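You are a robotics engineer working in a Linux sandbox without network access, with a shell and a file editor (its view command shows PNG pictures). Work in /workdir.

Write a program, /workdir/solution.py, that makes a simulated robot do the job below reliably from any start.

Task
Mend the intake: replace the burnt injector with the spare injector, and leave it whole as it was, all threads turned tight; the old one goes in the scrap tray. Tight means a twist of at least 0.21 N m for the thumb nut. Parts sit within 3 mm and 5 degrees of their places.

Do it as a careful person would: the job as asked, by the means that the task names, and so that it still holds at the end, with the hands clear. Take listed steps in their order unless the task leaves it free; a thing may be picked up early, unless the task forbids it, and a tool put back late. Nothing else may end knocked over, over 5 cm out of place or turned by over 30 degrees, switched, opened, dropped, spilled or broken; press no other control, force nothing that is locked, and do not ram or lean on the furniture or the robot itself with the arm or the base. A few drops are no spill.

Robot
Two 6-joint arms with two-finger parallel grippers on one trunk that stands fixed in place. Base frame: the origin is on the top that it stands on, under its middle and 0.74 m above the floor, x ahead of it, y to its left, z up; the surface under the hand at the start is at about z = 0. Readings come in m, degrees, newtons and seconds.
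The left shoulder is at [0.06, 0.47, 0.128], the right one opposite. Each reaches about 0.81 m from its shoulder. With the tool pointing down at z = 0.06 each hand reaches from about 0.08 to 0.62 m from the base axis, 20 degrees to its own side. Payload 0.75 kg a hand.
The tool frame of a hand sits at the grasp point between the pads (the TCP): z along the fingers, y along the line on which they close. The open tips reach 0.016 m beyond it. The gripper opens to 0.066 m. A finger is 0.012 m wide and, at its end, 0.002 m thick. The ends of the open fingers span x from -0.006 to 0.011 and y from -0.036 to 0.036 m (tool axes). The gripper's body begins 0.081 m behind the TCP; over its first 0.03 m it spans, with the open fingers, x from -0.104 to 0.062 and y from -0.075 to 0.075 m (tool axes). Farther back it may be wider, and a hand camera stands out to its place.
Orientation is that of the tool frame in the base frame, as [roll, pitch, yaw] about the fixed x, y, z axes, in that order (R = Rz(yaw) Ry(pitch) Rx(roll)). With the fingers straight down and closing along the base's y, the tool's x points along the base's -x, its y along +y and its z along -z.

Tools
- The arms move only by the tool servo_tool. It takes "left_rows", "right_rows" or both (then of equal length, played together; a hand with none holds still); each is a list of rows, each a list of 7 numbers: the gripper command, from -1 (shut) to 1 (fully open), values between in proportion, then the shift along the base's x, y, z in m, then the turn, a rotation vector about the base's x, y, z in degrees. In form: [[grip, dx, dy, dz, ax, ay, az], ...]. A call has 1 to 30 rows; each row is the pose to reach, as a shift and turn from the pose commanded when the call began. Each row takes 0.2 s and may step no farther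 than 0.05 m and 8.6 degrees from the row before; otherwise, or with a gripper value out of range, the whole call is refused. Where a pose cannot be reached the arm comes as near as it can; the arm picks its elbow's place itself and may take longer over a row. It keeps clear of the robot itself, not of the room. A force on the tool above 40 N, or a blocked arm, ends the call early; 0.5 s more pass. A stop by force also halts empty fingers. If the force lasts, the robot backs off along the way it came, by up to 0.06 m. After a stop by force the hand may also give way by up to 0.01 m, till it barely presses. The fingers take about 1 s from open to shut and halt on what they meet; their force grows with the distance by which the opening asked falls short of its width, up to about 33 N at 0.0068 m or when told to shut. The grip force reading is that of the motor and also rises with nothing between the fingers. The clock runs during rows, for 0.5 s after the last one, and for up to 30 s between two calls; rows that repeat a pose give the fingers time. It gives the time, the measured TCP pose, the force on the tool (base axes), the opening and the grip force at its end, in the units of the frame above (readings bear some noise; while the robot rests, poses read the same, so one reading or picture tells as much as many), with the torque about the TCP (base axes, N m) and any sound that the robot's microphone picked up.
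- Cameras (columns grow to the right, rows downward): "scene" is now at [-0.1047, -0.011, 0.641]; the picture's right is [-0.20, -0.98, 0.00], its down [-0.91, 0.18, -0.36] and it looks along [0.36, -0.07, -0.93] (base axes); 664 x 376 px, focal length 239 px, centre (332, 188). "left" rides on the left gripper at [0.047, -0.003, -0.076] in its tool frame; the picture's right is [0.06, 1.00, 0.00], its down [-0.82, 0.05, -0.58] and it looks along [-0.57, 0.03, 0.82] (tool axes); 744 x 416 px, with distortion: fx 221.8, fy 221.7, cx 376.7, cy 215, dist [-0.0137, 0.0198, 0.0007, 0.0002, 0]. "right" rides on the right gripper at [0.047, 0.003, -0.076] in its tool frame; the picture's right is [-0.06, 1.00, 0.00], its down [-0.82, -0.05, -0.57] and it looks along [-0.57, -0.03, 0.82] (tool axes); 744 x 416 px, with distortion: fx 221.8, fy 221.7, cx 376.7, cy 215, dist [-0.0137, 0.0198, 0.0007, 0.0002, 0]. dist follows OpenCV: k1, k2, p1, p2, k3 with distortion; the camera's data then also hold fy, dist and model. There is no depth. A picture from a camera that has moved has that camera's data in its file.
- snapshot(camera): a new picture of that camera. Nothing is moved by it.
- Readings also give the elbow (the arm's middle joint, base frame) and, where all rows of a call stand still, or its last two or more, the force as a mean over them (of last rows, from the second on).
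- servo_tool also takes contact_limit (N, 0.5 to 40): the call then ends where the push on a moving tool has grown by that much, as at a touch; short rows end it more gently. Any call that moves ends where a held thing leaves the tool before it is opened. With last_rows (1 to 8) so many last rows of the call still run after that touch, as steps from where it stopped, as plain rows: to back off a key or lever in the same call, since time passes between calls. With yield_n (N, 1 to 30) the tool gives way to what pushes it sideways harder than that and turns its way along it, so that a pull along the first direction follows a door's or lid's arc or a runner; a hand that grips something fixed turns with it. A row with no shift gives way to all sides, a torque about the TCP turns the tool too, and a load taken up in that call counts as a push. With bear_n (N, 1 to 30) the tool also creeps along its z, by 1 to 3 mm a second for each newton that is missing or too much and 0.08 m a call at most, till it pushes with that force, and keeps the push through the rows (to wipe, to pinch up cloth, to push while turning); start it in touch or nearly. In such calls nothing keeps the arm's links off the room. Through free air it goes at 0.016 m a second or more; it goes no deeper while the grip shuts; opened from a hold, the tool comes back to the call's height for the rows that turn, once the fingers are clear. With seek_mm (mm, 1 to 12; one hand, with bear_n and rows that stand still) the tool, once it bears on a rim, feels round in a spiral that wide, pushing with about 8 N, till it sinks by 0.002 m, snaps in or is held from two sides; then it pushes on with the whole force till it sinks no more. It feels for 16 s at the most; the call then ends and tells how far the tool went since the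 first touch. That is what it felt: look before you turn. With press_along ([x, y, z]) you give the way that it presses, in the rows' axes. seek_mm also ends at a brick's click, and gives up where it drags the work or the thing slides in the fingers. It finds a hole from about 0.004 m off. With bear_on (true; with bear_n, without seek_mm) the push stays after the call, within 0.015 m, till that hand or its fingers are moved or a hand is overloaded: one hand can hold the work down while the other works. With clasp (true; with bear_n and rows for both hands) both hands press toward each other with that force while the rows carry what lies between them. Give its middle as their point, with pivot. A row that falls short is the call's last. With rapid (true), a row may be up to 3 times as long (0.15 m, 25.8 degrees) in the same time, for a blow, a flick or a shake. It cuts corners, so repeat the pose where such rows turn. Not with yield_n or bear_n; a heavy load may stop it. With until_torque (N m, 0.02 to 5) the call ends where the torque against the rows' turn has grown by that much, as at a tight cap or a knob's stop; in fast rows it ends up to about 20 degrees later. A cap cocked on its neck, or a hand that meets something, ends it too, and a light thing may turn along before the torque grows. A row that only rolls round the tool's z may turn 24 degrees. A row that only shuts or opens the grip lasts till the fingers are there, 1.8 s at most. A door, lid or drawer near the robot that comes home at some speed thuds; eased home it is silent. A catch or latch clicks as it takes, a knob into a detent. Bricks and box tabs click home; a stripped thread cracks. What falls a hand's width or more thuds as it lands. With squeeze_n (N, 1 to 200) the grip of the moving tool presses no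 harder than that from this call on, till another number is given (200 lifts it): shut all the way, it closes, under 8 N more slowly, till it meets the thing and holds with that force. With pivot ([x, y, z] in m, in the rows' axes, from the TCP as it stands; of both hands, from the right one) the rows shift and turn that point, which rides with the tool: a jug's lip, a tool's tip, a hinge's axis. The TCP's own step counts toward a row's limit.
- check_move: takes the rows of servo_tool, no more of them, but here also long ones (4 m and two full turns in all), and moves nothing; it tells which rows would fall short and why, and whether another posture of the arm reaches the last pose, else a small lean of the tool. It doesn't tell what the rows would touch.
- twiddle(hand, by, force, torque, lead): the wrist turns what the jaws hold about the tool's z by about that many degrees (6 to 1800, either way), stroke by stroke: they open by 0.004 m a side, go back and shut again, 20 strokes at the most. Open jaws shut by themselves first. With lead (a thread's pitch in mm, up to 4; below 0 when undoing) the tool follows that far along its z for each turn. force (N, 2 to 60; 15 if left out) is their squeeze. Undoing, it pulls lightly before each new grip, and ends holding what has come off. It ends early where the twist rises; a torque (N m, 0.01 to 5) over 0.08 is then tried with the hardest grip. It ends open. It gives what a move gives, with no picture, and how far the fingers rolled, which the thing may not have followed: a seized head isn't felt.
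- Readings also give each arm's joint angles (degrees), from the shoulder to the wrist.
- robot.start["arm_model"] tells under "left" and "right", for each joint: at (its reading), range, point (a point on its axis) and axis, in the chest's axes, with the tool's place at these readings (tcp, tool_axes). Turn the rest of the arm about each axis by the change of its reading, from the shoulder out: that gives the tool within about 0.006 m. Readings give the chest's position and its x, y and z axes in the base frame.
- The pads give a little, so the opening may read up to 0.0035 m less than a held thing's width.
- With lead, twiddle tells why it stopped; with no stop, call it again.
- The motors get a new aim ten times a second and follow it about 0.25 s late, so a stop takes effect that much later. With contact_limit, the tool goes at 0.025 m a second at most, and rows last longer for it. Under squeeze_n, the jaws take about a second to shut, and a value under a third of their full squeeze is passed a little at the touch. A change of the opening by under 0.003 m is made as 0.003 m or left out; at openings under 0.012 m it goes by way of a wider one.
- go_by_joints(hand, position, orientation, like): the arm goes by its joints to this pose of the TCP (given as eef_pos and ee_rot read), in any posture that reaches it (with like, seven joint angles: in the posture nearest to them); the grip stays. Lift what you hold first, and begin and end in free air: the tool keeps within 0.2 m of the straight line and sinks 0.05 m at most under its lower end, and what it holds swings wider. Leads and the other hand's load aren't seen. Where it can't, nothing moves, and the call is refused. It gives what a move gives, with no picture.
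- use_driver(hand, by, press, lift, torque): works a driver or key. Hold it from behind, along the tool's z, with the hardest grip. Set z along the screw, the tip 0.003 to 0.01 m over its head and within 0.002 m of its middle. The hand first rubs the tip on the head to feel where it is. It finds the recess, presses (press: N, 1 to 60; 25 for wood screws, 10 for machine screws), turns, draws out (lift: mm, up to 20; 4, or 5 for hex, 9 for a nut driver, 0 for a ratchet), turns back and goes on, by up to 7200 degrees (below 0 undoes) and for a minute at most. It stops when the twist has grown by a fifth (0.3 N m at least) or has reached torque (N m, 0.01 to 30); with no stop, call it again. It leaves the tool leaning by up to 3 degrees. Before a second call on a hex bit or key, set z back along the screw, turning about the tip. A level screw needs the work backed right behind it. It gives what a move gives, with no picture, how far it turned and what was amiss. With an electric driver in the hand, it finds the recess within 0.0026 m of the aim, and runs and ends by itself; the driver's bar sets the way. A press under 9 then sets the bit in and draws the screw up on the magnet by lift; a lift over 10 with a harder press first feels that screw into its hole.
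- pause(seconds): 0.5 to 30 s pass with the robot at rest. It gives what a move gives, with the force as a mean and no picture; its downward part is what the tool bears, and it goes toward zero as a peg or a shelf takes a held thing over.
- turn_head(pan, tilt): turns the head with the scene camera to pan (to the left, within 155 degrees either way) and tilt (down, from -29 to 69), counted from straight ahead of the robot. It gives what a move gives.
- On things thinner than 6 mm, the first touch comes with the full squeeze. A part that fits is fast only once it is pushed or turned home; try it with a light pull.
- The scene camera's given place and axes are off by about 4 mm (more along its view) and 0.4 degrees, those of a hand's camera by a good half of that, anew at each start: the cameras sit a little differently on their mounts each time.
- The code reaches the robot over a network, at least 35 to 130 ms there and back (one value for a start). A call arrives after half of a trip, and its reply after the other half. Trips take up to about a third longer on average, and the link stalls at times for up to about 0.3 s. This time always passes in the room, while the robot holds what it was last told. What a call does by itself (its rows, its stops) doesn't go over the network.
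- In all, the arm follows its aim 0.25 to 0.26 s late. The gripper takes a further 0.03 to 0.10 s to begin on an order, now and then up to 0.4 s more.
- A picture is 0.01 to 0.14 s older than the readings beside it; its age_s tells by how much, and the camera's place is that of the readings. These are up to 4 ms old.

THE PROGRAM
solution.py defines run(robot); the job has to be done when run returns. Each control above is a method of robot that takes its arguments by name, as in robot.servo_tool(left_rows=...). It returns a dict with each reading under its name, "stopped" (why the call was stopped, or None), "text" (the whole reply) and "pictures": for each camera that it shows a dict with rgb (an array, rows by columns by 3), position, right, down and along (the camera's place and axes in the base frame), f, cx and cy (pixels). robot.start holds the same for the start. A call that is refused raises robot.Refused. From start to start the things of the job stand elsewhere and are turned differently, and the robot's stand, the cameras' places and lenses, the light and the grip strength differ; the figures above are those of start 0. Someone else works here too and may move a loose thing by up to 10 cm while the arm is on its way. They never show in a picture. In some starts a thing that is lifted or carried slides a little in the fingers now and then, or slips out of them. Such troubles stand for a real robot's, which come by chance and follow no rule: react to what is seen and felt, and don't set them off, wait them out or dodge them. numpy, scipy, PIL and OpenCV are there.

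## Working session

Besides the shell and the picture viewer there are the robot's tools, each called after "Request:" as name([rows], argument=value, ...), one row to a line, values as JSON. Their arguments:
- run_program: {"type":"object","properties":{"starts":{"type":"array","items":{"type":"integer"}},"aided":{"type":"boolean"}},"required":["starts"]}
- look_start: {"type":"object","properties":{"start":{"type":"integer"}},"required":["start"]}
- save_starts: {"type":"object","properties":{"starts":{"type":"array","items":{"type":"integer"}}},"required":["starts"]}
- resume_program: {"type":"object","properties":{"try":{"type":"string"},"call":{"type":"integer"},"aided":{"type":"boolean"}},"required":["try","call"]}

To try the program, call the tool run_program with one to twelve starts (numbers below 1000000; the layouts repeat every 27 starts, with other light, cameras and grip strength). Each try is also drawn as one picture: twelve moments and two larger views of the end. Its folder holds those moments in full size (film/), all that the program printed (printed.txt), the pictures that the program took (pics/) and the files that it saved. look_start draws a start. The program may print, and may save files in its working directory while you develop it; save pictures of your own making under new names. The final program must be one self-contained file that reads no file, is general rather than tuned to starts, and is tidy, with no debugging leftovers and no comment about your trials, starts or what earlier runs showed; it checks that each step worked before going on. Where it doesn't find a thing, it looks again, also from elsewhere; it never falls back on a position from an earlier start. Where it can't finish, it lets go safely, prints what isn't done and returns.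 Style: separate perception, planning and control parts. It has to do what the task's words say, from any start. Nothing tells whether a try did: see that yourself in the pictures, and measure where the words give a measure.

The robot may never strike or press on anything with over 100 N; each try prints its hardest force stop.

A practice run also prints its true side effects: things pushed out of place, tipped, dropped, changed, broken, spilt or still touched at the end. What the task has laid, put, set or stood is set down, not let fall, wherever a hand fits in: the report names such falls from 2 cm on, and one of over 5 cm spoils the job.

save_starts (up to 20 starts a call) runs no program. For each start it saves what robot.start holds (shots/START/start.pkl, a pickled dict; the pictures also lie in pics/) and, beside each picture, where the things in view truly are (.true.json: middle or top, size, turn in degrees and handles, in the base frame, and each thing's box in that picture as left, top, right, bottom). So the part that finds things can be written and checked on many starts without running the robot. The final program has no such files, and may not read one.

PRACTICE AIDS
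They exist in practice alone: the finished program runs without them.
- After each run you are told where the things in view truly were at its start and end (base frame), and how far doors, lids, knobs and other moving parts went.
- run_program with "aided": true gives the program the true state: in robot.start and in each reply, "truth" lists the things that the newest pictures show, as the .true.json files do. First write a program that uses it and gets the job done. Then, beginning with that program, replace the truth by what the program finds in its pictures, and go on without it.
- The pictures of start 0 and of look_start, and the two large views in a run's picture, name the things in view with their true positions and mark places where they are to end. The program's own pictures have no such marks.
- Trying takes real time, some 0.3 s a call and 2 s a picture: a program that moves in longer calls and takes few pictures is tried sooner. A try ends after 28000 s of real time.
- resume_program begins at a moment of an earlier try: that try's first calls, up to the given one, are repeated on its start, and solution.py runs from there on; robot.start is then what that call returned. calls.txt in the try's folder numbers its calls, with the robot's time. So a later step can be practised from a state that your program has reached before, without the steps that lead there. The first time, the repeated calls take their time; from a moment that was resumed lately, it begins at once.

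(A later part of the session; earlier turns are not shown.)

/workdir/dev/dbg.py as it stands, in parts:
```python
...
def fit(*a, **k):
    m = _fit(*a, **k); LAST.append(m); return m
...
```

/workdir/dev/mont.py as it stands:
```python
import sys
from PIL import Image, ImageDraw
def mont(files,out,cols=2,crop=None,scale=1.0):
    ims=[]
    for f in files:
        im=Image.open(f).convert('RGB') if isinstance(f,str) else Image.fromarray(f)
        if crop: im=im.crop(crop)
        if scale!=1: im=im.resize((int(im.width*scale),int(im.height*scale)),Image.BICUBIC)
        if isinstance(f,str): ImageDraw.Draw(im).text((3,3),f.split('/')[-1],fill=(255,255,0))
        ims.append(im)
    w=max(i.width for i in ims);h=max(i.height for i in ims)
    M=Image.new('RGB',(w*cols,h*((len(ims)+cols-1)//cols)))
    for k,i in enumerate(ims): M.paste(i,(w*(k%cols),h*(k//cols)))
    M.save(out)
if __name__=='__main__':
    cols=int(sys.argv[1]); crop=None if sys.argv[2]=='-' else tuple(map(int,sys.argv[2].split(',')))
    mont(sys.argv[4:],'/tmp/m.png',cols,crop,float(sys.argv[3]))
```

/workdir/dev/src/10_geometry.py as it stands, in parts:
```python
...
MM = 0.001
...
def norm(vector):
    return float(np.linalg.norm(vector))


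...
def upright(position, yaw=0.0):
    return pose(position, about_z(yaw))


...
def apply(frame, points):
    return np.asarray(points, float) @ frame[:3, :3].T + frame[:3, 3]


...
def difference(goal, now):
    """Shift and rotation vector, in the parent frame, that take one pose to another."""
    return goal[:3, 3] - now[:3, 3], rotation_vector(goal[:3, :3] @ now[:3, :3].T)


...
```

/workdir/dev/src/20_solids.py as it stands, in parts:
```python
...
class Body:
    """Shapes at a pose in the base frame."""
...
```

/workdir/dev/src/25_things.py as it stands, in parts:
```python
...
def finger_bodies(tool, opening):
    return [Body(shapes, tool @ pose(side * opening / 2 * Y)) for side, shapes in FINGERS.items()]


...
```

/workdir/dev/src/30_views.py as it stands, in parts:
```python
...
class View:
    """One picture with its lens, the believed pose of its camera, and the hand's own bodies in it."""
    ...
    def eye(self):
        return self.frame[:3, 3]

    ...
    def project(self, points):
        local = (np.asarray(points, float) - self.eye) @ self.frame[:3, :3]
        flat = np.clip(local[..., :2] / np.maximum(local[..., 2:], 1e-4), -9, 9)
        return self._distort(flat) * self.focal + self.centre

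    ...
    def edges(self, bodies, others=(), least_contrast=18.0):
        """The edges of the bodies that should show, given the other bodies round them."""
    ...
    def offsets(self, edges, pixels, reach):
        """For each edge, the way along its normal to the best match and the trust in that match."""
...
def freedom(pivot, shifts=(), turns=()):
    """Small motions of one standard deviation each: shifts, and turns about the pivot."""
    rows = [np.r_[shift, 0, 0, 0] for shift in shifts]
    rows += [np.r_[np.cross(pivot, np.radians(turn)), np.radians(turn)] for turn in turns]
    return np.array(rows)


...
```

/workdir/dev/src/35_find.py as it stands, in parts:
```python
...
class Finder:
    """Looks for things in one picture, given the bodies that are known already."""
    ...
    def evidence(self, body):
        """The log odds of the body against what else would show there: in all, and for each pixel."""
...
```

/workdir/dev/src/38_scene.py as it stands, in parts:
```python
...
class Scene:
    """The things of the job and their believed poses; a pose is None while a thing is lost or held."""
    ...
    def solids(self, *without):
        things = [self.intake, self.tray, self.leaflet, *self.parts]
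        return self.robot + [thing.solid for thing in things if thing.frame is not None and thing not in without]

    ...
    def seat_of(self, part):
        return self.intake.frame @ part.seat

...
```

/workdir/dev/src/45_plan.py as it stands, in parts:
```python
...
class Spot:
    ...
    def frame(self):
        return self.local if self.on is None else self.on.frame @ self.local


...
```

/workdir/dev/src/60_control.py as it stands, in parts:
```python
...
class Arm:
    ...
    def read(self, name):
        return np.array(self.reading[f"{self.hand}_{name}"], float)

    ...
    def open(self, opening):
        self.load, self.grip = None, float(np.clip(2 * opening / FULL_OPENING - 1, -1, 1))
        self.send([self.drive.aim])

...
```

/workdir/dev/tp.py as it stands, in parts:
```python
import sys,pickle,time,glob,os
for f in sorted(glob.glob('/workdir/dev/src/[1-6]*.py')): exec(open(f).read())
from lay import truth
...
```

```bash
cd /workdir/dev; cat src/65_job.py
```

```text
# ======================================================================================
# Control, part 2: getting about and looking
# ======================================================================================

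class Explorer:
    """Takes one arm at a time through free air, and keeps the scene up to date with pictures."""

    HEAD_TILT = 69

    def __init__(self, robot):
        self.robot = robot
        self.arms = {hand: Arm(robot, hand) for hand in ("left", "right")}
        self.scene = Scene([arm.linkage.shoulder for arm in self.arms.values()])
        self.planner = Planner(self.scene, {hand: arm.estimate for hand, arm in self.arms.items()})
        self.arm = None

    def travel(self, joints):
        arm = self.arm
        if not arm.drive.exact:
            arm.anchor()
        path = route(arm.estimate, arm.joints, joints, arm.opening, self.scene.solids(), arm.load)
        if path is None:
            raise Setback("there is no free way")
        arm.follow(path)

    def travel_to(self, tool):
        joints = self.arm.estimate.joints_for(tool)
        if joints is None:
            raise Setback("the place is out of reach")
        self.travel(joints)

    def withdraw(self, way):
        """Draw the hand back along its fingers, as far as the arm can."""
        for share in (1.0, 0.7, 0.4):
            if self.arm.estimate.joints_for(backed(self.arm.tool, share * way)) is not None:
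                return self.arm.line(backed(self.arm.tool, share * way))

    def stow(self):
        if self.arm:
            self.travel(home())
            self.arm = None

    def use(self, hand):
        """Put a hand to work; the first time, it takes its bearings from the intake."""
        if self.arm is not self.arms[hand]:
            self.stow()
            self.arm = self.arms[hand]
        if self.scene.intake.frame is not None and not self.arm.estimate.calibrated:
            self.arm.estimate.centre = self.scene.intake.frame[:3, 3]
            lookouts = self.planner.lookouts(self.arm.estimate.centre + 0.12 * Z, 0.13, {hand: self.arm.joints})
            for _, joints in itertools.islice(lookouts, 4):
                self.travel(joints)
                self.look()
                if self.arm.estimate.calibrated:
                    break

    def look(self, need_intake=False):
        """A picture from the hand, used first to correct the hand's pose and that of its load."""
        arm, view = self.arm, self.arm.picture()
        landmarks, others = self.scene.landmarks()
        if not (landmarks and arm.estimate.observe(view, landmarks, others)) and need_intake:
            raise Setback("the intake doesn't show")
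        arm.estimate.place(view, arm.opening, arm.load)
        if arm.load:
            self.scene.track_in_hand(view, arm.tool, arm.load)
        return view

    def overview(self, pan):
        self.robot.turn_head(pan=pan, tilt=self.HEAD_TILT)
        return View(self.robot.snapshot(camera="scene")["pictures"]["scene"])

    def close_views(self, place, distance, count):
        """Pictures of a place from a hand, from up to so many sides."""
        hands = [self.arm.hand] if self.arm and self.arm.load else self.arms
        lookouts = self.planner.lookouts(place, distance, {hand: self.arms[hand].joints for hand in hands},
                                         self.arm and self.arm.load)
        sides = []
        for hand, joints in lookouts:
            side = self.arms[hand].estimate.tool(joints)[:3, 0]
            if all(angle_between(side, other) > 80 for other in sides):
                sides.append(side)
                self.use(hand)
                if not self.arm.load and self.arm.grip < 1:
                    self.arm.open(FULL_OPENING)
                self.travel(joints)
                yield self.look()
                if len(sides) == count:
                    return

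    def search_views(self, place):
        """Pictures in which something that was lost near a place may show, the nearest first."""
        if self.arm:
            yield self.look()
            yield self.overview(0)
            yield from self.close_views(place * [1, 1, 0], 0.2, 2)
            if not self.arm.load:
                self.stow()
                yield from map(self.overview, (0, 40, -40))
        for radius, count in ((0.12, 4), (0.27, 8)):
            for angle in np.arange(count) * 360 / count:
                around = place * [1, 1, 0] + radius * about_z(angle)[:, 0]
                if self.scene.bench.depth(around) > 0:
                    yield from self.close_views(around, 0.26, 1)

    def inspect(self, part):
        """Find a part again from close by."""
        for view in self.close_views(part.body.middle, 0.09, 3):
            if self.scene.find(view, part) and part.inspected:
                return True
        return False

    def make_sure_of(self, thing):
        """Look for a thing until its pose is known well enough to work with."""
        def known():
            return thing.frame is not None and (thing not in self.scene.parts or thing.inspected or self.inspect(thing))

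        if known():
            return
        self.scene.lose(thing)
        for view in self.search_views(thing.last_place):
            if self.scene.find(view, thing) and known():
                return
            thing.frame = None
        raise DeadEnd(f"the {thing.name} is nowhere to be seen")

    def survey(self):
        """Clear the view, and find the things of the job."""
        scene = self.scene
        for arm in self.arms.values():
            arm.follow([np.r_[arm.joints[0], home()[1:5], arm.joints[5]], home()])
        wanted, views = [scene.tray, scene.intake, scene.leaflet, scene.spare], []
        for pan in (0, 45, -45, 120, -120):
            views.append(self.overview(pan))
            scene.map_bench(views[-1])
            for thing in wanted if scene.bench else ():
                if thing.frame is None and scene.find(views[-1], thing) and thing is scene.intake:
                    scene.assume_assembled()
            if all(thing.frame is not None for thing in wanted):
                break
        if scene.bench is None:
            raise DeadEnd("the bench is nowhere to be seen")
        if scene.intake.frame is None:
            self.make_sure_of(scene.intake)
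            scene.assume_assembled()
        for thing in (scene.tray, scene.spare):
            if thing.frame is None:
                scene.lose(thing, near=scene.intake.frame[:3, 3])
                self.make_sure_of(thing)
        scene.map_free_places(views[0])


# ======================================================================================
# Control, part 3: the work of the hands
# ======================================================================================

ATTEMPTS = 10
GAP = 5 * MM
NUDGES = np.array([[0, 0, 0], [0, 0, 0], [1, 0, 0], [-1, 0, 0], [0, 1, 0], [0, -1, 0]]) * 1.5 * MM
SEATING_TORQUE, TIGHT_TORQUE = 0.15, 0.33


class Mechanic(Explorer):
    """Takes parts, sets them down or fits them, and turns the nut."""

    def persist(self, step, what):
        """Repeat a step until it reports that its work is done."""
        for _ in range(ATTEMPTS):
            try:
                if step():
                    return
            except Setback as setback:
                print(f"Setback while trying to {what}: {setback}.")
        raise DeadEnd(f"could not {what}")

    @property
    def holding(self):
        return self.arm is not None and self.arm.load is not None

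    @contextmanager
    def handling(self, part):
        """After a setback that leaves the hand empty, the hand comes clear and the part is looked for anew."""
        try:
            yield
        except Setback:
            if not self.holding:
                self.scene.lose(part, self.arm.tool[:3, 3])
                self.arm.open(max(self.arm.opening, self.arm.width + FINGER_ROOM))
                self.withdraw(0.04)
            raise

    def approach(self, part, tool_for):
        """Bring the open fingers round a part, watching it all the way."""
        for way, shift in ((HOVER, 5 * MM), (HOVER / 2, 2 * MM), (0.0, 1 * MM)):
            if way < HOVER:
                self.arm.line(backed(tool_for(), way))
            view = self.look()
            there = self.scene.check_seat(view, part) is not None if part.seated else self.scene.track(view, part, shift)
            if not there:
                raise Setback(f"the {part.name} isn't where it was")
            self.arm.settle(backed(tool_for(), way), 2 * MM if way else 1 * MM)

    def lift(self, part, grasp_frame):
        """Raise a pinched part clear of where it was."""
        self.arm.load = Body(part.shapes, grasp_frame)
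        self.scene.lose(part)
        self.arm.line(shifted(self.arm.tool, (part.entry + LIFT) * Z), step=0.005, free=False)

    def pick(self, part, grasp):
        self.use(grasp.hand)
        self.arm.open(grasp.width + FINGER_ROOM)
        self.travel_to(backed(part.frame @ grasp.frame, HOVER))
        with self.handling(part):
            self.approach(part, lambda: part.frame @ grasp.frame)
            in_hand = inverse(self.arm.tool) @ part.frame
            if not self.arm.shut(grasp.width):
                raise Setback(f"the fingers missed the {part.name}")
            self.lift(part, shifted(in_hand, (inverse(grasp.frame)[1, 3] - in_hand[1, 3]) * Y))

    def over(self, spot, height):
        """The tool's pose that has its load so high over a spot."""
        return shifted(spot.frame, height * Z) @ inverse(self.arm.load.frame)

    def sink(self, spot):
        """Lower the load until it bears on a spot, searching a little if it catches on a rim."""
        arm = self.arm
        for nudge in NUDGES if spot.entry else NUDGES[:1]:
            arm.line(self.over(spot, spot.entry + GAP))
            self.watch(spot)
            arm.settle(shifted(self.over(spot, spot.entry + GAP), nudge))
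            borne = arm.press_down(shifted(self.over(spot, 0.0), nudge), 3 * MM if spot.entry else 8 * MM)
            short = arm.tool[2, 3] - self.over(spot, 0.0)[2, 3]
            if short < (3.5 * MM if spot.entry else 8 * MM) and (borne or spot.entry):
                return arm.ease()
        arm.line(self.over(spot, spot.entry + LIFT))
        raise Setback("the part won't go down")

    def watch(self, spot):
        """Look at a spot from over it; the tray may have been moved."""
        view = self.look(need_intake=spot.on is self.scene.intake)
        if spot.on is self.scene.tray and not self.scene.track(view, spot.on, 8 * MM):
            self.scene.lose(spot.on)
            raise Setback("the tray isn't where it was")

    def put(self, part, spots):
        """Set the held part down at the best of some spots, or else wherever it can go; then see where it is."""
        arm, scene = self.arm, self.scene
        spot = (self.planner.spot_for(arm.hand, arm.load, arm.width, spots)
                or self.planner.spot_for(arm.hand, arm.load, arm.width, self.planner.parking_spots(part, part.rests)))
        if spot is None:
            raise DeadEnd(f"there is no place for the {part.name}")
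        with self.handling(part):
            self.travel_to(self.over(spot, spot.entry + LIFT))
            self.watch(spot)
            self.sink(spot)
            part.frame, part.inspected = spot.frame if spot.entry else arm.tool @ arm.load.frame, True
            arm.open(arm.width + FINGER_ROOM)
            self.withdraw(0.04)
        view = self.look()
        if not (scene.check_seat(view, part) is not None if spot.is_seat else scene.track(view, part)):
            scene.lose(part)

    def bring(self, part, goal_spots, arrived, what):
        """Move a part until it is seen to have arrived, by way of a stop where one move can't do it."""
        stops = []

        def step():
            self.make_sure_of(self.scene.tray)
            if not self.holding:
                self.make_sure_of(part)
                if arrived():
                    return True
                grasp, stop = self.planner.transfer(part, goal_spots(), self.arm and self.arm.hand)
                if grasp is None:
                    part.inspected = False
                    raise Setback(f"no hand can take the {part.name}")
                stops[:] = [stop] if stop else []
                self.pick(part, grasp)
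            self.put(part, stops or goal_spots())
            return False

        self.persist(step, what)

    def park(self, part):
        self.bring(part, lambda: self.planner.parking_spots(part), lambda: part.body.middle[2] < 0.055,
                   f"set the {part.name} aside")

    def scrap(self, part):
        self.bring(part, self.planner.tray_spots, lambda: self.scene.in_tray(part), f"put the {part.name} in the tray")

    def install(self, part):
        self.bring(part, lambda: self.planner.seat_spots(part), lambda: part.seated, f"fit the {part.name}")

    def come_to_nut(self, undoing):
        """Bring a hand round the nut; returns the angles of its last joint where strokes begin and end."""
        nut, strokes = self.scene.nut, self.planner.strokes()
        if strokes is None:
            raise DeadEnd("no hand can turn the thumb nut")
        begin, end = (strokes.low, strokes.high) if undoing else (strokes.high, strokes.low)
        self.use(strokes.hand)
        self.arm.open(nut.grips[0].width + FINGER_ROOM)
        self.travel_to(backed(self.planner.nut_tool(strokes.hand, begin), HOVER))
        with self.handling(nut):
            self.approach(nut, lambda: self.planner.nut_tool(strokes.hand, begin))
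        return begin, end

    def regrip_nut(self, spin, squeeze):
        """Let go of the nut, wind the wrist back, and pinch the nut again on its axis."""
        arm, width = self.arm, self.scene.nut.grips[0].width
        if arm.grip < 0:
            arm.open(width + FINGER_ROOM)
        if not arm.drive.exact:
            arm.anchor()
        if abs(arm.joints[5] - spin) > 5:
            arm.roll(spin)
            self.look()
        arm.settle(self.planner.nut_tool(arm.hand, spin), tries=2)
        if not arm.shut(width, squeeze):
            raise Setback("the fingers missed the thumb nut")

    def turn_nut(self, spin, **options):
        """One stroke, with the nut's height kept track of; True if it ended at the torque asked for."""
        nut, before = self.scene.nut, self.arm.joints[5]
        ended = self.arm.roll(spin, **options)
        rise = np.clip(self.nut_rise() + (self.arm.joints[5] - before) / 360 * THREAD_PITCH, 0, THREAD_LENGTH)
        nut.frame = shifted(self.scene.seat_of(nut), rise * Z)
        return ended

    def nut_rise(self):
        return self.scene.nut.frame[2, 3] - self.scene.seat_of(self.scene.nut)[2, 3]

    def nut_is_free(self):
        """Pull lightly on the pinched nut, and tell whether it comes along."""
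        start = self.arm.tool
        self.arm.line(shifted(start, 4 * MM * Z), free=False)
        if self.arm.tool[2, 3] - start[2, 3] > 1.8 * MM:
            return True
        self.arm.line(shifted(self.arm.tool, -0.5 * MM * Z), free=False)
        return False

    def unscrew(self):
        """Turn the nut until it is off its thread, and lift it."""
        nut = self.scene.nut

        def step():
            if self.holding:
                return True
            self.make_sure_of(nut)
            if not self.scene.on_stud():
                return True
            begin, end = self.come_to_nut(undoing=True)
            with self.handling(nut):
                for _ in range(int(360 * (THREAD_LENGTH / THREAD_PITCH + 4) / abs(end - begin))):
                    self.regrip_nut(begin, 200)
                    self.turn_nut(end)
                    if self.nut_rise() > THREAD_LENGTH - 1.5 * THREAD_PITCH and self.nut_is_free():
                        self.lift(nut, pose(NUT_HOLD * Z, DOWN))
                        return True
                raise Setback("the thumb nut stays on")

        self.persist(step, "undo the thumb nut")

    def start_thread(self, begin, end):
        """Turn the nut under light pressure until its thread holds it."""
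        for _ in range(4):
            self.regrip_nut(begin, 20)
            self.arm.line(shifted(self.arm.tool, -2 * MM * Z), free=False)
            height = self.scene.nut.frame
            if self.turn_nut(end, until_torque=SEATING_TORQUE) or not self.nut_is_free():
                return
            self.scene.nut.frame = height
            self.arm.press_down(self.planner.nut_tool(self.arm.hand, self.arm.joints[5]), 2 * MM)
            self.arm.ease()
        raise Setback("the thread doesn't catch")

    def screw_down(self):
        """Fit the nut, run it down and turn it tight."""
        nut = self.scene.nut

        def step():
            self.make_sure_of(nut)
            if not self.scene.on_stud():
                self.install(nut)
            begin, end = self.come_to_nut(undoing=False)
            with self.handling(nut):
                self.start_thread(begin, end)
                for _ in range(int(360 * (THREAD_LENGTH / THREAD_PITCH + 4) / abs(end - begin))):
                    self.regrip_nut(begin, 20)
                    if self.turn_nut(end, until_torque=SEATING_TORQUE):
                        break
                tight = self.tighten(begin, end)
                self.arm.open(nut.grips[0].width + FINGER_ROOM)
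                self.withdraw(0.04)
            return self.scene.check_seat(self.look(), nut) and tight and self.nut_rise() < 2.5 * MM

        self.persist(step, "turn the thumb nut tight")

    def tighten(self, begin, end):
        """Turn the nut slowly until the twist is well over what is asked; True if that was felt."""
        for squeeze in (26, 200):
            self.regrip_nut((begin + end) / 2, squeeze)
            if self.turn_nut(max(end, (begin + end) / 2 - 60), pace=1.5, until_torque=TIGHT_TORQUE):
                return True
        return False

    def fit_spare_and_cap(self):
        """Fit the spare and the cap over it; if that turns the spare, the cap comes off again."""
        scene = self.scene

        def step():
            if not scene.spare.seated:
                self.park(scene.cap)
                self.install(scene.spare)
            self.install(scene.cap)
            return scene.check_seat(self.look(), scene.spare) is not False

        self.persist(step, "fit the spare injector and the fuel cap")

    def leave(self):
        """Set down what is held, and take the hands away."""
        if self.holding:
            part = next(part for part in self.scene.parts if part.shapes is self.arm.load.shapes)
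            self.park(part)
        self.stow()


def run(robot):
    mechanic = Mechanic(robot)
    scene = mechanic.scene
    steps = [("find the intake, the spare injector and the tray", mechanic.survey),
             ("undo the thumb nut", mechanic.unscrew),
             ("set the thumb nut aside", lambda: mechanic.park(scene.nut)),
             ("take the fuel cap off", lambda: mechanic.park(scene.cap)),
             ("put the burnt injector in the tray", lambda: mechanic.scrap(scene.burnt)),
             ("fit the spare injector and the fuel cap", mechanic.fit_spare_and_cap),
             ("turn the thumb nut on tight", mechanic.screw_down)]
    try:
        while steps:
            steps[0][1]()
            steps.pop(0)
        print("The intake is mended.")
    except (DeadEnd, Setback, robot.Refused) as trouble:
        print(f"Stopped: {trouble}. Not done: {'; '.join(name for name, _ in steps)}.")
    try:
        mechanic.leave()
    except (DeadEnd, Setback, robot.Refused) as trouble:
        print(f"The hands could not be taken clear: {trouble}.")
```

```bash
cd /workdir/dev; cat sheet.py; sed -n 119,124p ../runs/020_start0/printed.txt; tail -45 ../runs/020_start0/printed.txt | cut -c1-200; ls ../runs/020_start0
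```

```text
import sys,pickle,numpy as np,cv2
sys.path.insert(0,'/workdir/dev')
from mont import mont
def sheet(run,idx=None,crop=(250,20,510,240),scale=1.5,cols=5):
    L=pickle.load(open(run+'/log.pkl','rb')); ims=[]
    print(list(enumerate(l['tag'] for l in L)))
    for i in (idx or range(len(L))):
        im=L[i]['rgb'][crop[1]:crop[3],crop[0]:crop[2]]
        im=cv2.resize(im,None,fx=scale,fy=scale,interpolation=cv2.INTER_CUBIC)
        cv2.putText(im,'%d %s'%(i,L[i]['tag']),(3,12),0,.45,(255,255,0),1); ims.append(im)
    mont(ims,'/tmp/m.png',min(cols,len(ims)))
if __name__=='__main__':
    import glob
    run=glob.glob('/workdir/runs/%s_*'%sys.argv[1].zfill(3))[0]
    kw=eval('dict(%s)'%(sys.argv[2] if len(sys.argv)>2 else '')); sheet(run,**kw)
[214  322]   press True from [-0.5  0.3 21.9] to [ 0.6 -0.6  1. ] F [0.6 1.  6.8]
[218  325]   look#42 0.55/507 True [0.2 0.1 0.5] [0.1 0.1 0.1]
[218  325]   track fuel cap True [117.2  49.  121.4] y-0.1 t0.3 0.50/130 0.54/125 TRUE [120.  46. 133.] y-90.0 t1
[219  325]   look#43 0.53/629 True [ 0.2 -0.6  0.1] [ 0.2  0.1 -0. ]
[219  325]   track spare injector True [123.8  44.8  66.9] y7.3 t11.7 0.32/62 0.63/56 TRUE [113.  50. 100.] y-90.0 t1
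[219  325] TRANSFER fuel cap ('left', 'lean 0', 'yaw -90', 0.022, np.float64(0.0)) stop None 0.1s
[753  973] SPOT [117.3  12.5 134.5] y-150.1 t0.0 0.0055
[755  979]   look#162 0.48/543 True [ 0.6  0.  -0.1] [-0.1 -0.3  0. ]
[755  979]   inhand True 0.56/77 0.57/78 [-0.4 -0.  -0.6] [ 0.  -0.4  0. ] [116.9  11.6 156.2] y-150.2 t0.6 TRUE [119.  13. 171.] y121.0 t1
[757  981]   look#163 0.45/497 True [ 0.  -0.2 -0.5] [-0.1 -0.  -0.1]
[757  981]   inhand True 0.50/77 0.50/77 [ 0.   0.  -0.3] [ 0.  -0.1  0. ] [116.7  12.2 142.5] y-150.4 t0.7 TRUE [119.  13. 157.] y121.0 t1
[764  988]   press True from [-0.6 -0.4 11. ] to [0.6 0.3 0. ] F [ 1.9 -6.6  8.7]
[768  992]   look#164 0.54/592 True [ 0.3 -0.2  0.1] [ 0.  -0.   0.1]
[768  992]   track thumb nut True [117.3  12.5 133.2] y-150.1 t0.0 0.68/72 TRUE [120.  14. 149.] y121.0 t0
[768  992] STROKES Strokes(hand='left', low=np.int64(-160), high=np.int64(160))
[772 1004]   look#165 0.64/767 True [ 0.8 -0.7  0. ] [-0.2  0.3  0.3]
[772 1004]   track thumb nut True [117.5  12.7 132.6] y-150.1 t0.0 0.77/68 TRUE [120.  14. 149.] y121.0 t0
[775 1007]   look#166 0.59/764 True [ 0.1 -0.4 -0.2] [0.1 0.1 0. ]
[775 1007]   track thumb nut True [117.6  12.5 132.8] y-150.1 t0.0 0.74/74 TRUE [120.  14. 149.] y121.0 t0
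[777 1009]   look#167 0.57/658 True [-0.4 -0.4 -0.4] [-0.1  0.  -0. ]
[777 1009]   track thumb nut True [117.5  12.3 133.2] y-150.1 t0.0 0.81/76 TRUE [120.  14. 149.] y121.0 t0
[778 1011]   shut True 26.4 19.1 [117.4  12.5 164.6]
[781 1018]   turn False j7 -159 rise 4.3 F [ 0.5 -0.6  5.6] Tz 0.08 TRUE [120.  14. 149.] y163.0 t0
[783 1020]   free False
[787 1025]   look#168 0.57/648 True [-0.   0.1  0. ] [ 0.  -0.   0.2]
[790 1029]   shut True 27.0 18.9 [117.4  12.1 167.5]
[792 1034]   turn False j7 -159 rise 3.4 F [ 0.1 -3.3 -0.1] Tz 0.09 TRUE [120.  14. 148.] y-157.0 t0
[796 1040]   look#169 0.59/673 True [-0.2 -0.1  0.2] [-0.   0.1  0.1]
[799 1044]   shut True 27.0 18.3 [117.6  13.6 163.3]
[801 1049]   turn False j7 -159 rise 2.5 F [-0.2 -6.1 -0.5] Tz 0.12 TRUE [120.  14. 147.] y-117.0 t0
[805 1054]   look#170 0.56/675 True [ 0.1 -0.2 -0.2] [-0.1  0.   0.3]
[808 1058]   shut True 26.4 18.4 [118.   14.3 161.7]
[810 1064]   turn False j7 -159 rise 1.6 F [-1.3 -0.5  3. ] Tz 0.13 TRUE [120.  14. 146.] y-76.0 t0
[814 1069]   look#171 0.55/642 True [ 0.  -0.7  0. ] [-0.1  0.  -0.2]
[816 1073]   shut True 27.0 19.1 [117.6  12.7 165.7]
[818 1078]   turn False j7 -159 rise 0.8 F [-0.3  3.1 -2.9] Tz 0.09 TRUE [120.  14. 145.] y-37.0 t0
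[822 1083]   look#172 0.57/689 True [0.1 0.3 0.1] [0.1 0.1 0.2]
[824 1086]   shut True 26.8 19.5 [117.6  12.9 162.4]
[826 1092]   turn False j7 -159 rise 0.0 F [-2.2  0.9  2.1] Tz 0.06 TRUE [120.  14. 144.] y4.0 t0
[830 1097]   look#173 0.53/648 True [-0.1 -0.1  0. ] [-0.   0.1  0.1]
[832 1100]   shut True 26.4 18.3 [117.4  11.9 161.7]
[834 1105]   STOP stopped in row 6 (left hand): the torque grew by the amount asked; the commanded pose is n
[834 1105]   turn True j7 -99 rise 0.0 F [0.2 0.8 0.1] Tz -0.28 TRUE [120.  14. 143.] y111.0 t0
[838 1109]   look#174 0.55/545 True [0.2 0.4 0.8] [ 0.1  0.2 -0. ]
[841 1113]   shut True 26.4 25.6 [117.6  11.9 163.1]
[842 1115]   STOP stopped in row 4 (left hand): the torque grew by the amount asked; the commanded pose is n
[842 1115]   turn True j7 -4 rise 0.0 F [ 0.2 -0.6  0.7] Tz -0.2 TRUE [120.  14. 143.] y111.0 t0
[845 1118]   look#175 0.57/543 True [ 0.7 -0.   0.1] [ 0.2  0.1 -0.2]
[845 1118]   track thumb nut True [117.4  12.6 128.4] y-0.1 t0.1 0.81/75 TRUE [120.  14. 143.] y111.0 t0
The intake is mended.
[847 1126] cpu 175 s, looks 176
calls.txt
film
film.png
log.pkl
pics
printed.txt
solution.py
```

```bash
cd /workdir/dev; python3 sheet.py 20 'idx=[42,43,34,35],scale=2.5,crop=(250,60,510,300),cols=2' >/dev/null; grep -n "look#3[0-9]" ../runs/020_start0/printed.txt | cut -c1-80; sed -n 425,470p ../runs/020_start0/printed.txt | cut -c1-170
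```

```text
86:[159  247]   look#30 0.62/154 True [-0.4 -0.2 -0.1] [-0.1 -0.  -0.1]
90:[164  260]   look#31 0.67/708 True [-0.7 -0.2 -0.1] [0.3 0.2 0.2]
92:[166  262]   look#32 0.67/812 True [-0.3 -0.2 -0.3] [-0.   0.1  0.1]
95:[183  278]   look#33 0.64/786 True [-0.1  0.1  0.3] [0.1 0.1 0.1]
98:[186  285]   look#34 0.66/420 True [ 0.5  0.3 -0.5] [ 0.4 -0.2 -0.1]
100:[189  289]   look#35 0.66/372 True [ 0.7 -0.2  0.2] [ 0.1 -0.  -0.1]
103:[192  292]   look#36 0.70/492 True [0.2 0.2 0.1] [0.2 0.  0. ]
107:[195  297]   look#37 0.70/444 True [ 0.4  0.1 -0.3] [ 0.2  0.  -0.1]
109:[197  299]   look#38 0.67/400 True [ 0.6  0.1 -0.1] [ 0.2  0.1 -0.1]
111:[199  301]   look#39 0.68/309 True [ 0.7  0.4 -0.1] [ 0.2  0.1 -0.1]
[720  933]   look#155 0.56/416 True [-0.3 -0.1  0.3] [ 0.1  0.  -0.1]
[720  933]   inhand True 0.64/134 0.63/134 [-0.1 -0.   0.1] [-0.  -0.3  0. ] [118.   48.7 143.3] y0.0 t0.4 TRUE [120.  45. 154.] y-89.0 t0
[723  937]   press True from [ 0.6  0.3 22.3] to [ 0.1 -0.5 17.1] F [ 0.3 -0.1  5.8]
[725  938]   look#156 0.56/420 True [0.3 0.2 0.3] [0. 0. 0.]
[725  938]   inhand True 0.63/134 0.63/138 [-0.6  0.  -0.6] [-0.  -2.6 -0.1] [116.8  48.3 143.1] y0.1 t2.4 TRUE [119.  45. 154.] y-89.0 t2
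[736  949]   press True from [ 0.5 -0.2 23.5] to [ 0.1 -0.2  2.8] F [ 1.6 -3.9  1.7]
[740  952]   look#157 0.58/502 True [ 0.1 -0.4  0.3] [ 0.2 -0.2  0.1]
[740  952]   track fuel cap True [116.7  48.5 122.2] y-0.3 t0.2 0.62/113 0.67/118 TRUE [119.  45. 133.] y-90.0 t2
[741  952]   look#158 0.57/614 True [ 0.9 -0.3  0. ] [ 0.   0.3 -0. ]
[741  952]   track spare injector True [117.1  48.5  66.7] y-0.9 t0.1 0.57/55 0.67/38 TRUE [113.  50. 100.] y-90.0 t1
[741  952] TRANSFER thumb nut ('left', 'lean 0', 'yaw -60', 0.028, np.float64(0.5)) stop None 2.2s
[744  961]   look#159 0.62/472 True [-0.2  0.8 -0.6] [0.1 0.4 0.2]
[744  961]   track thumb nut True [117.5 239.2   4.3] y-0.0 t0.0 0.82/68 TRUE [120. 240.  20.] y-89.0 t0
[747  964]   look#160 0.61/446 True [-0.8  0.1 -0.3] [-0.3  0.1 -0.2]
[747  964]   track thumb nut True [117.4 239.2   4.4] y-0.0 t0.0 0.81/71 TRUE [120. 240.  20.] y-89.0 t0
[749  967]   look#161 0.65/306 True [-0.6  0.2 -0.1] [-0.1 -0.1 -0. ]
[749  967]   track thumb nut True [117.3 239.3   4.2] y-0.0 t0.1 0.76/73 TRUE [120. 240.  20.] y-89.0 t0
[752  971]   shut True 26.8 33.7 [118.7 237.2  38.3]
[753  973] SPOT [117.3  12.5 134.5] y-150.1 t0.0 0.0055
[755  979]   look#162 0.48/543 True [ 0.6  0.  -0.1] [-0.1 -0.3  0. ]
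[755  979]   inhand True 0.56/77 0.57/78 [-0.4 -0.  -0.6] [ 0.  -0.4  0. ] [116.9  11.6 156.2] y-150.2 t0.6 TRUE [119.  13. 171.] y121.0 t1
[757  981]   look#163 0.45/497 True [ 0.  -0.2 -0.5] [-0.1 -0.  -0.1]
[757  981]   inhand True 0.50/77 0.50/77 [ 0.   0.  -0.3] [ 0.  -0.1  0. ] [116.7  12.2 142.5] y-150.4 t0.7 TRUE [119.  13. 157.] y121.0 t1
[764  988]   press True from [-0.6 -0.4 11. ] to [0.6 0.3 0. ] F [ 1.9 -6.6  8.7]
[768  992]   look#164 0.54/592 True [ 0.3 -0.2  0.1] [ 0.  -0.   0.1]
[768  992]   track thumb nut True [117.3  12.5 133.2] y-150.1 t0.0 0.68/72 TRUE [120.  14. 149.] y121.0 t0
[768  992] STROKES Strokes(hand='left', low=np.int64(-160), high=np.int64(160))
[772 1004]   look#165 0.64/767 True [ 0.8 -0.7  0. ] [-0.2  0.3  0.3]
[772 1004]   track thumb nut True [117.5  12.7 132.6] y-150.1 t0.0 0.77/68 TRUE [120.  14. 149.] y121.0 t0
[775 1007]   look#166 0.59/764 True [ 0.1 -0.4 -0.2] [0.1 0.1 0. ]
[775 1007]   track thumb nut True [117.6  12.5 132.8] y-150.1 t0.0 0.74/74 TRUE [120.  14. 149.] y121.0 t0
[777 1009]   look#167 0.57/658 True [-0.4 -0.4 -0.4] [-0.1  0.  -0. ]
[777 1009]   track thumb nut True [117.5  12.3 133.2] y-150.1 t0.0 0.81/76 TRUE [120.  14. 149.] y121.0 t0
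[778 1011]   shut True 26.4 19.1 [117.4  12.5 164.6]
[781 1018]   turn False j7 -159 rise 4.3 F [ 0.5 -0.6  5.6] Tz 0.08 TRUE [120.  14. 149.] y163.0 t0
[783 1020]   free False
[787 1025]   look#168 0.57/648 True [-0.   0.1  0. ] [ 0.  -0.   0.2]
[790 1029]   shut True 27.0 18.9 [117.4  12.1 167.5]
[792 1034]   turn False j7 -159 rise 3.4 F [ 0.1 -3.3 -0.1] Tz 0.09 TRUE [120.  14. 148.] y-157.0 t0
[796 1040]   look#169 0.59/673 True [-0.2 -0.1  0.2] [-0.   0.1  0.1]
[799 1044]   shut True 27.0 18.3 [117.6  13.6 163.3]
[801 1049]   turn False j7 -159 rise 2.5 F [-0.2 -6.1 -0.5] Tz 0.12 TRUE [120.  14. 147.] y-117.0 t0
[805 1054]   look#170 0.56/675 True [ 0.1 -0.2 -0.2] [-0.1  0.   0.3]
[808 1058]   shut True 26.4 18.4 [118.   14.3 161.7]
[810 1064]   turn False j7 -159 rise 1.6 F [-1.3 -0.5  3. ] Tz 0.13 TRUE [120.  14. 146.] y-76.0 t0
[814 1069]   look#171 0.55/642 True [ 0.  -0.7  0. ] [-0.1  0.  -0.2]
```

View /tmp/m.png

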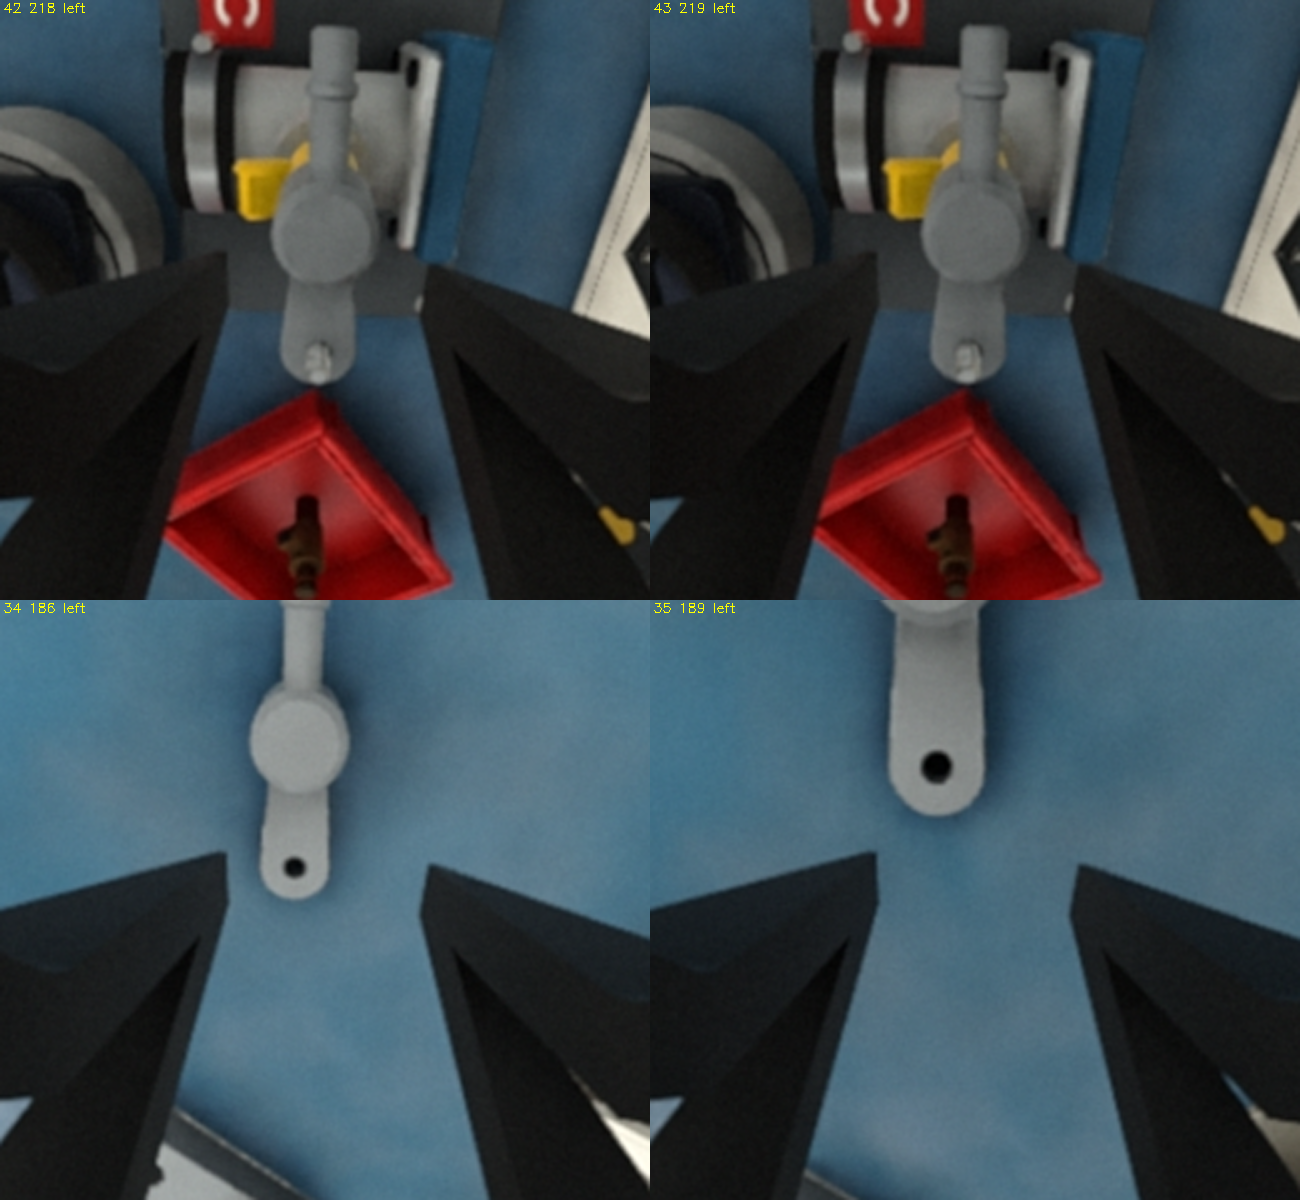

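```bash
cd /workdir/dev; cat > lib.py <<'EOF'
import glob,pickle,sys,numpy as np,cv2
exec(''.join(open(f).read() for f in sorted(glob.glob('/workdir/dev/src/[1-6]*.py'))))
np.set_printoptions(suppress=True, linewidth=220, precision=2)
def load(run):
    return pickle.load(open(glob.glob('/workdir/runs/%s_*'%str(run).zfill(3))[0]+'/log.pkl','rb'))
def restore(l):
    v=View.__new__(View); v.rgb=l['rgb']; v.frame=l['frame']; v.focal=l['focal']; v.centre=l['centre']; v.lens=l['lens']
    v.size=np.array(v.rgb.shape[1::-1]); v._blurred={}; v.own=[]
    sc=Scene([np.array([.06,.47,.128]),np.array([.06,-.47,.128])])
    for t in [sc.intake,sc.tray,sc.leaflet,*sc.parts]: t.frame=l['things'][t.name]
    if 'head' not in l['tag']: v.own=finger_bodies(l['tool'],l['opening'])
    return v,sc
def overlay(v,bodies,others,crop,scale=6):
    im=cv2.resize(v.rgb[crop[1]:crop[3],crop[0]:crop[2]],None,fx=scale,fy=scale,interpolation=cv2.INTER_CUBIC)
    e=v.edges(bodies,others); px=v.project(e.points); w,tr=v.offsets(e,px,2.0)
    for p,ww,t in zip(px,w,tr):
        q=((p-crop[:2]+0.5)*scale).astype(int); cv2.circle(im,tuple(map(int,q)),2,(0,255,0) if t*np.exp(-.5*(ww/.8)**2)>.5 else (255,0,255),-1)
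    return im
from mont import mont
EOF
cat > t1.py <<'EOF'
from lib import *
L=load(20); ims=[]
for i in (43,158):
    v,sc=restore(L[i]); sc.spare.frame=sc.seat_of(sc.spare)
    others=sc.solids(sc.spare)+v.own
    ims.append(overlay(v,[sc.spare.body],others,np.array([330,90,420,170]),8))
    for yaw in (0,4,-4,8,-8):
        b=Body(sc.spare.shapes,sc.spare.frame@upright((0,0,0),yaw))
        m=fit(v,[b],others,b.middle,freedom(b.middle,0.3*MM*np.eye(3),[6*Z]))
        print(i,yaw,m.share,m.count,difference(m.motion@b.frame,sc.spare.frame)[1],m.amounts)
mont(ims,'/tmp/m.png',2)
EOF
python3 t1.py
```

```text
43 0 0.2674163536498642 63 [0.  0.  1.1] [-0.32 -0.09  0.03  0.18]
43 4 0.25451141131006016 64 [0.   0.   1.44] [-0.29 -0.    0.   -0.43]
43 -4 0.25508156231672374 66 [ 0.    0.   -5.43] [-0.29  0.11 -0.   -0.24]
43 8 0.2534512426573377 63 [0.   0.   2.89] [-0.3   0.06 -0.02 -0.85]
43 -8 0.2652865683209919 66 [ 0.    0.   -5.71] [-0.38  0.02  0.03  0.38]
158 0 0.5073083013987347 54 [ 0.    0.   -1.33] [-0.48 -0.05  0.06 -0.22]
158 4 0.5143895372482179 57 [ 0.   0.  -0.6] [-0.57  0.09  0.04 -0.77]
158 -4 0.5090278788587704 53 [ 0.    0.   -1.86] [-0.44 -0.17  0.07  0.36]
158 8 0.5215056662253269 58 [ 0.    0.   -0.13] [-0.56  0.21  0.02 -1.36]
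158 -8 0.4951381885800003 56 [ 0.    0.   -2.23] [-0.46 -0.28  0.08  0.96]
```

View /tmp/m.png

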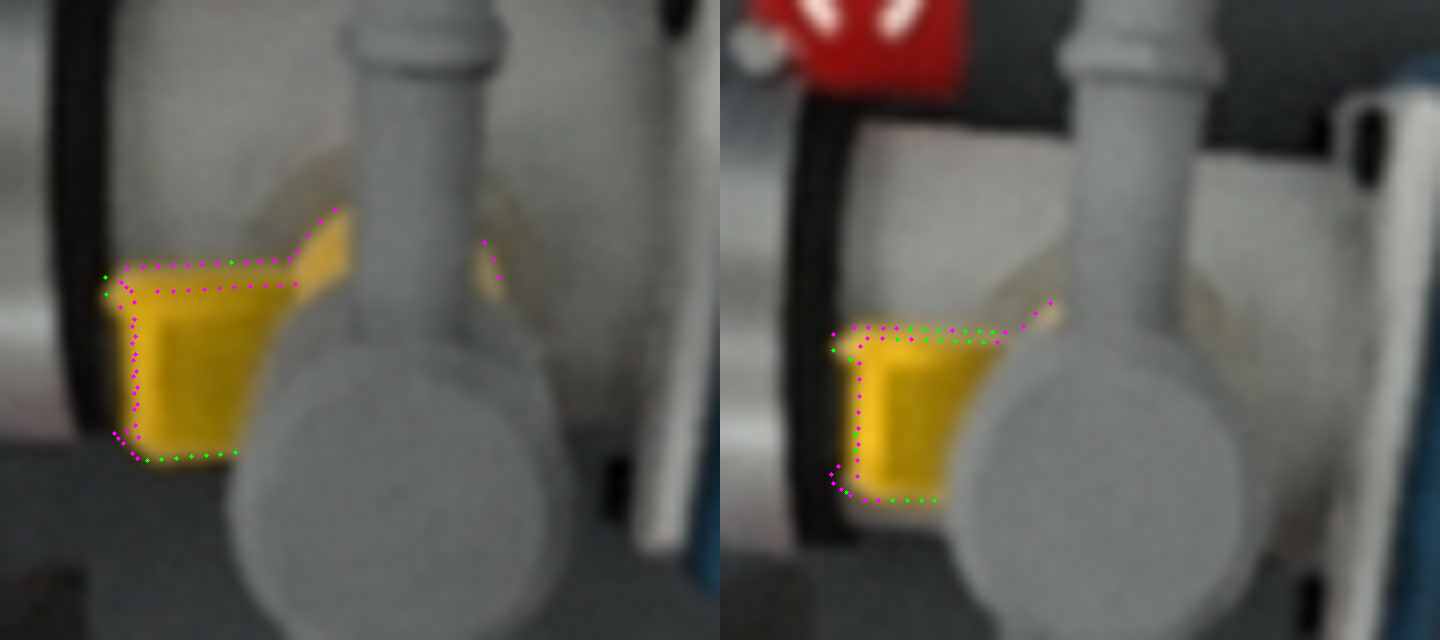

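```bash
cd /workdir/dev; cat > t2.py <<'EOF'
from lib import *
import sys
L=load(20); ims=[]
for i in (27,28,29,30,31,32,33,52):
    v,sc=restore(L[i]); l=L[i]
    f=sc.spare.frame if sc.spare.frame is not None else l['tool']@l['load']
    b=Body(sc.spare.shapes,f); others=sc.solids(sc.spare)+v.own
    c=v.project(apply(f,(-0.008,0,0.04))); r=int(0.028*222/norm(v.eye-b.middle))
    crop=np.array([c[0]-r,c[1]-r,c[0]+r,c[1]+r]).astype(int)
    ims.append(cv2.resize(overlay(v,[b],others,crop,max(2,400//(2*r))),(400,400)))
mont(ims,'/tmp/m.png',4)
EOF
python3 t2.py
```

```text
(no output)
```

View /tmp/m.png

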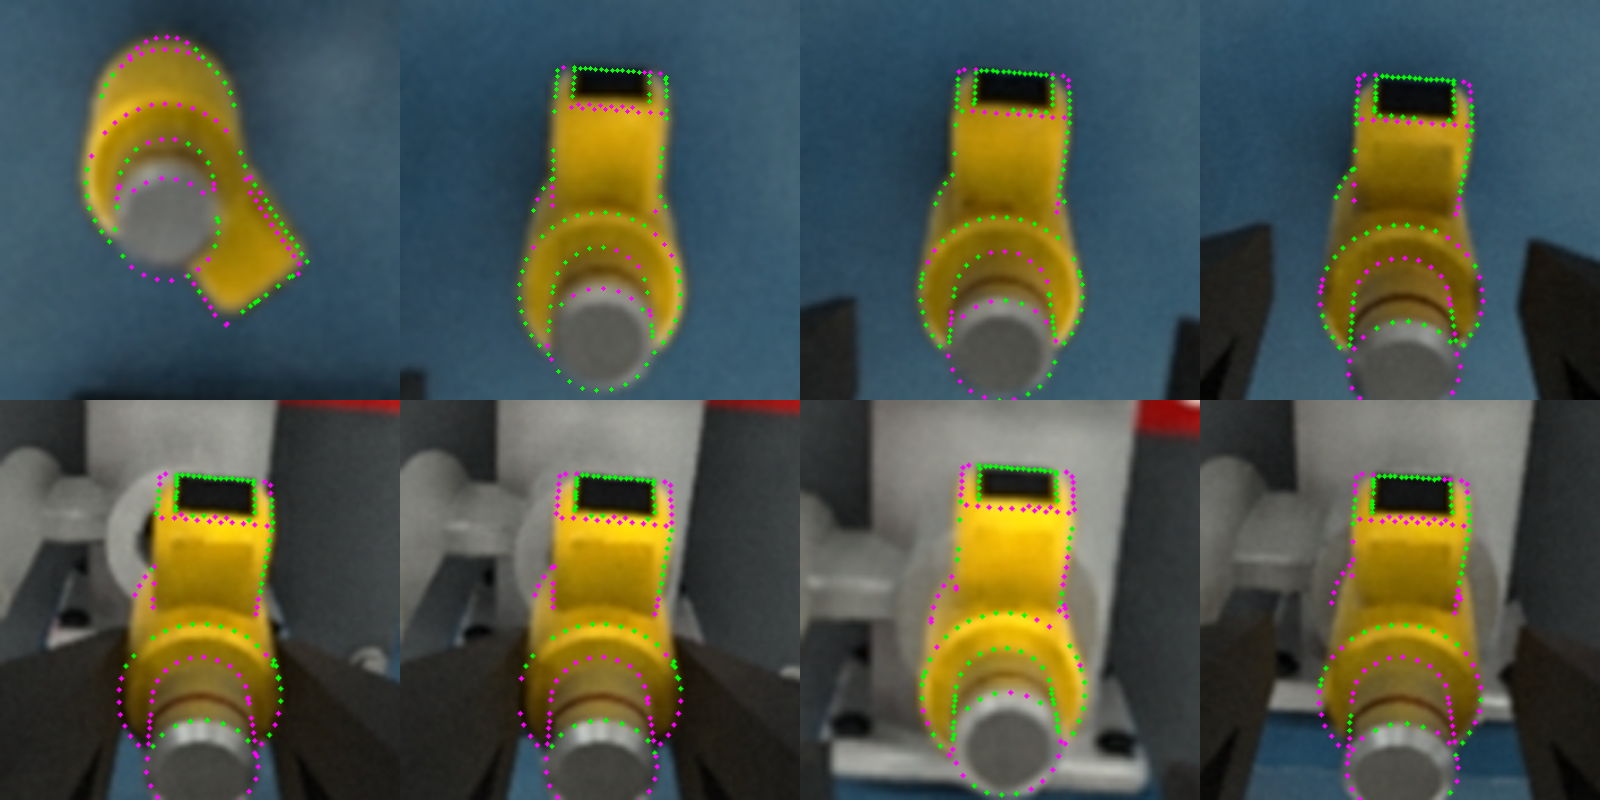

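```bash
cd /workdir/dev; grep -B1 "track spare injector True \[12[2-4].*t1[12]" ../runs/020_start0/printed.txt | grep -o "look#[0-9]*" | tr '\n' ' '; cat > t1.py <<'EOF'
from lib import *
import time,re
L=load(20); ims=[]
txt=open('/workdir/runs/020_start0/printed.txt').read()
idx=[int(x) for x in re.findall(r'look#(\d+)[^\n]*\n[^\n]*track spare injector True \[12[2-4][^\n]*t1[12]',txt)]+[158]
for i in idx:
    v,sc=restore(L[i]); seat=sc.seat_of(sc.spare); t0=time.time()
    f=Finder(v,sc.solids(sc.spare)+v.own); A=np.arange(-20,20.1,1)
    e=np.array([f.evidence(Body(sc.spare.shapes,seat@upright((0,0,0),a)))[0] for a in A])
    print(i,A[e.argmax()],L[i]['truth']['spare injector']['yaw'],e[::5].round(),'%.1f'%(time.time()-t0))
EOF
python3 t1.py
```

```text
look#43 look#62 look#81 look#112 look#131 43 1.0 -90.0 [182. 292. 418. 566. 636. 591. 470. 373. 279.] 0.7
62 0.0 -89.0 [178. 286. 410. 550. 615. 563. 456. 355. 267.] 0.7
81 1.0 -90.0 [191. 301. 419. 550. 603. 550. 432. 337. 249.] 0.5
112 1.0 -90.0 [187. 294. 414. 547. 589. 549. 445. 349. 260.] 0.7
131 2.0 -90.0 [212. 317. 441. 561. 639. 618. 508. 406. 317.] 0.7
158 0.0 -90.0 [  6. 120. 237. 362. 427. 376. 281. 191. 112.] 0.6
```

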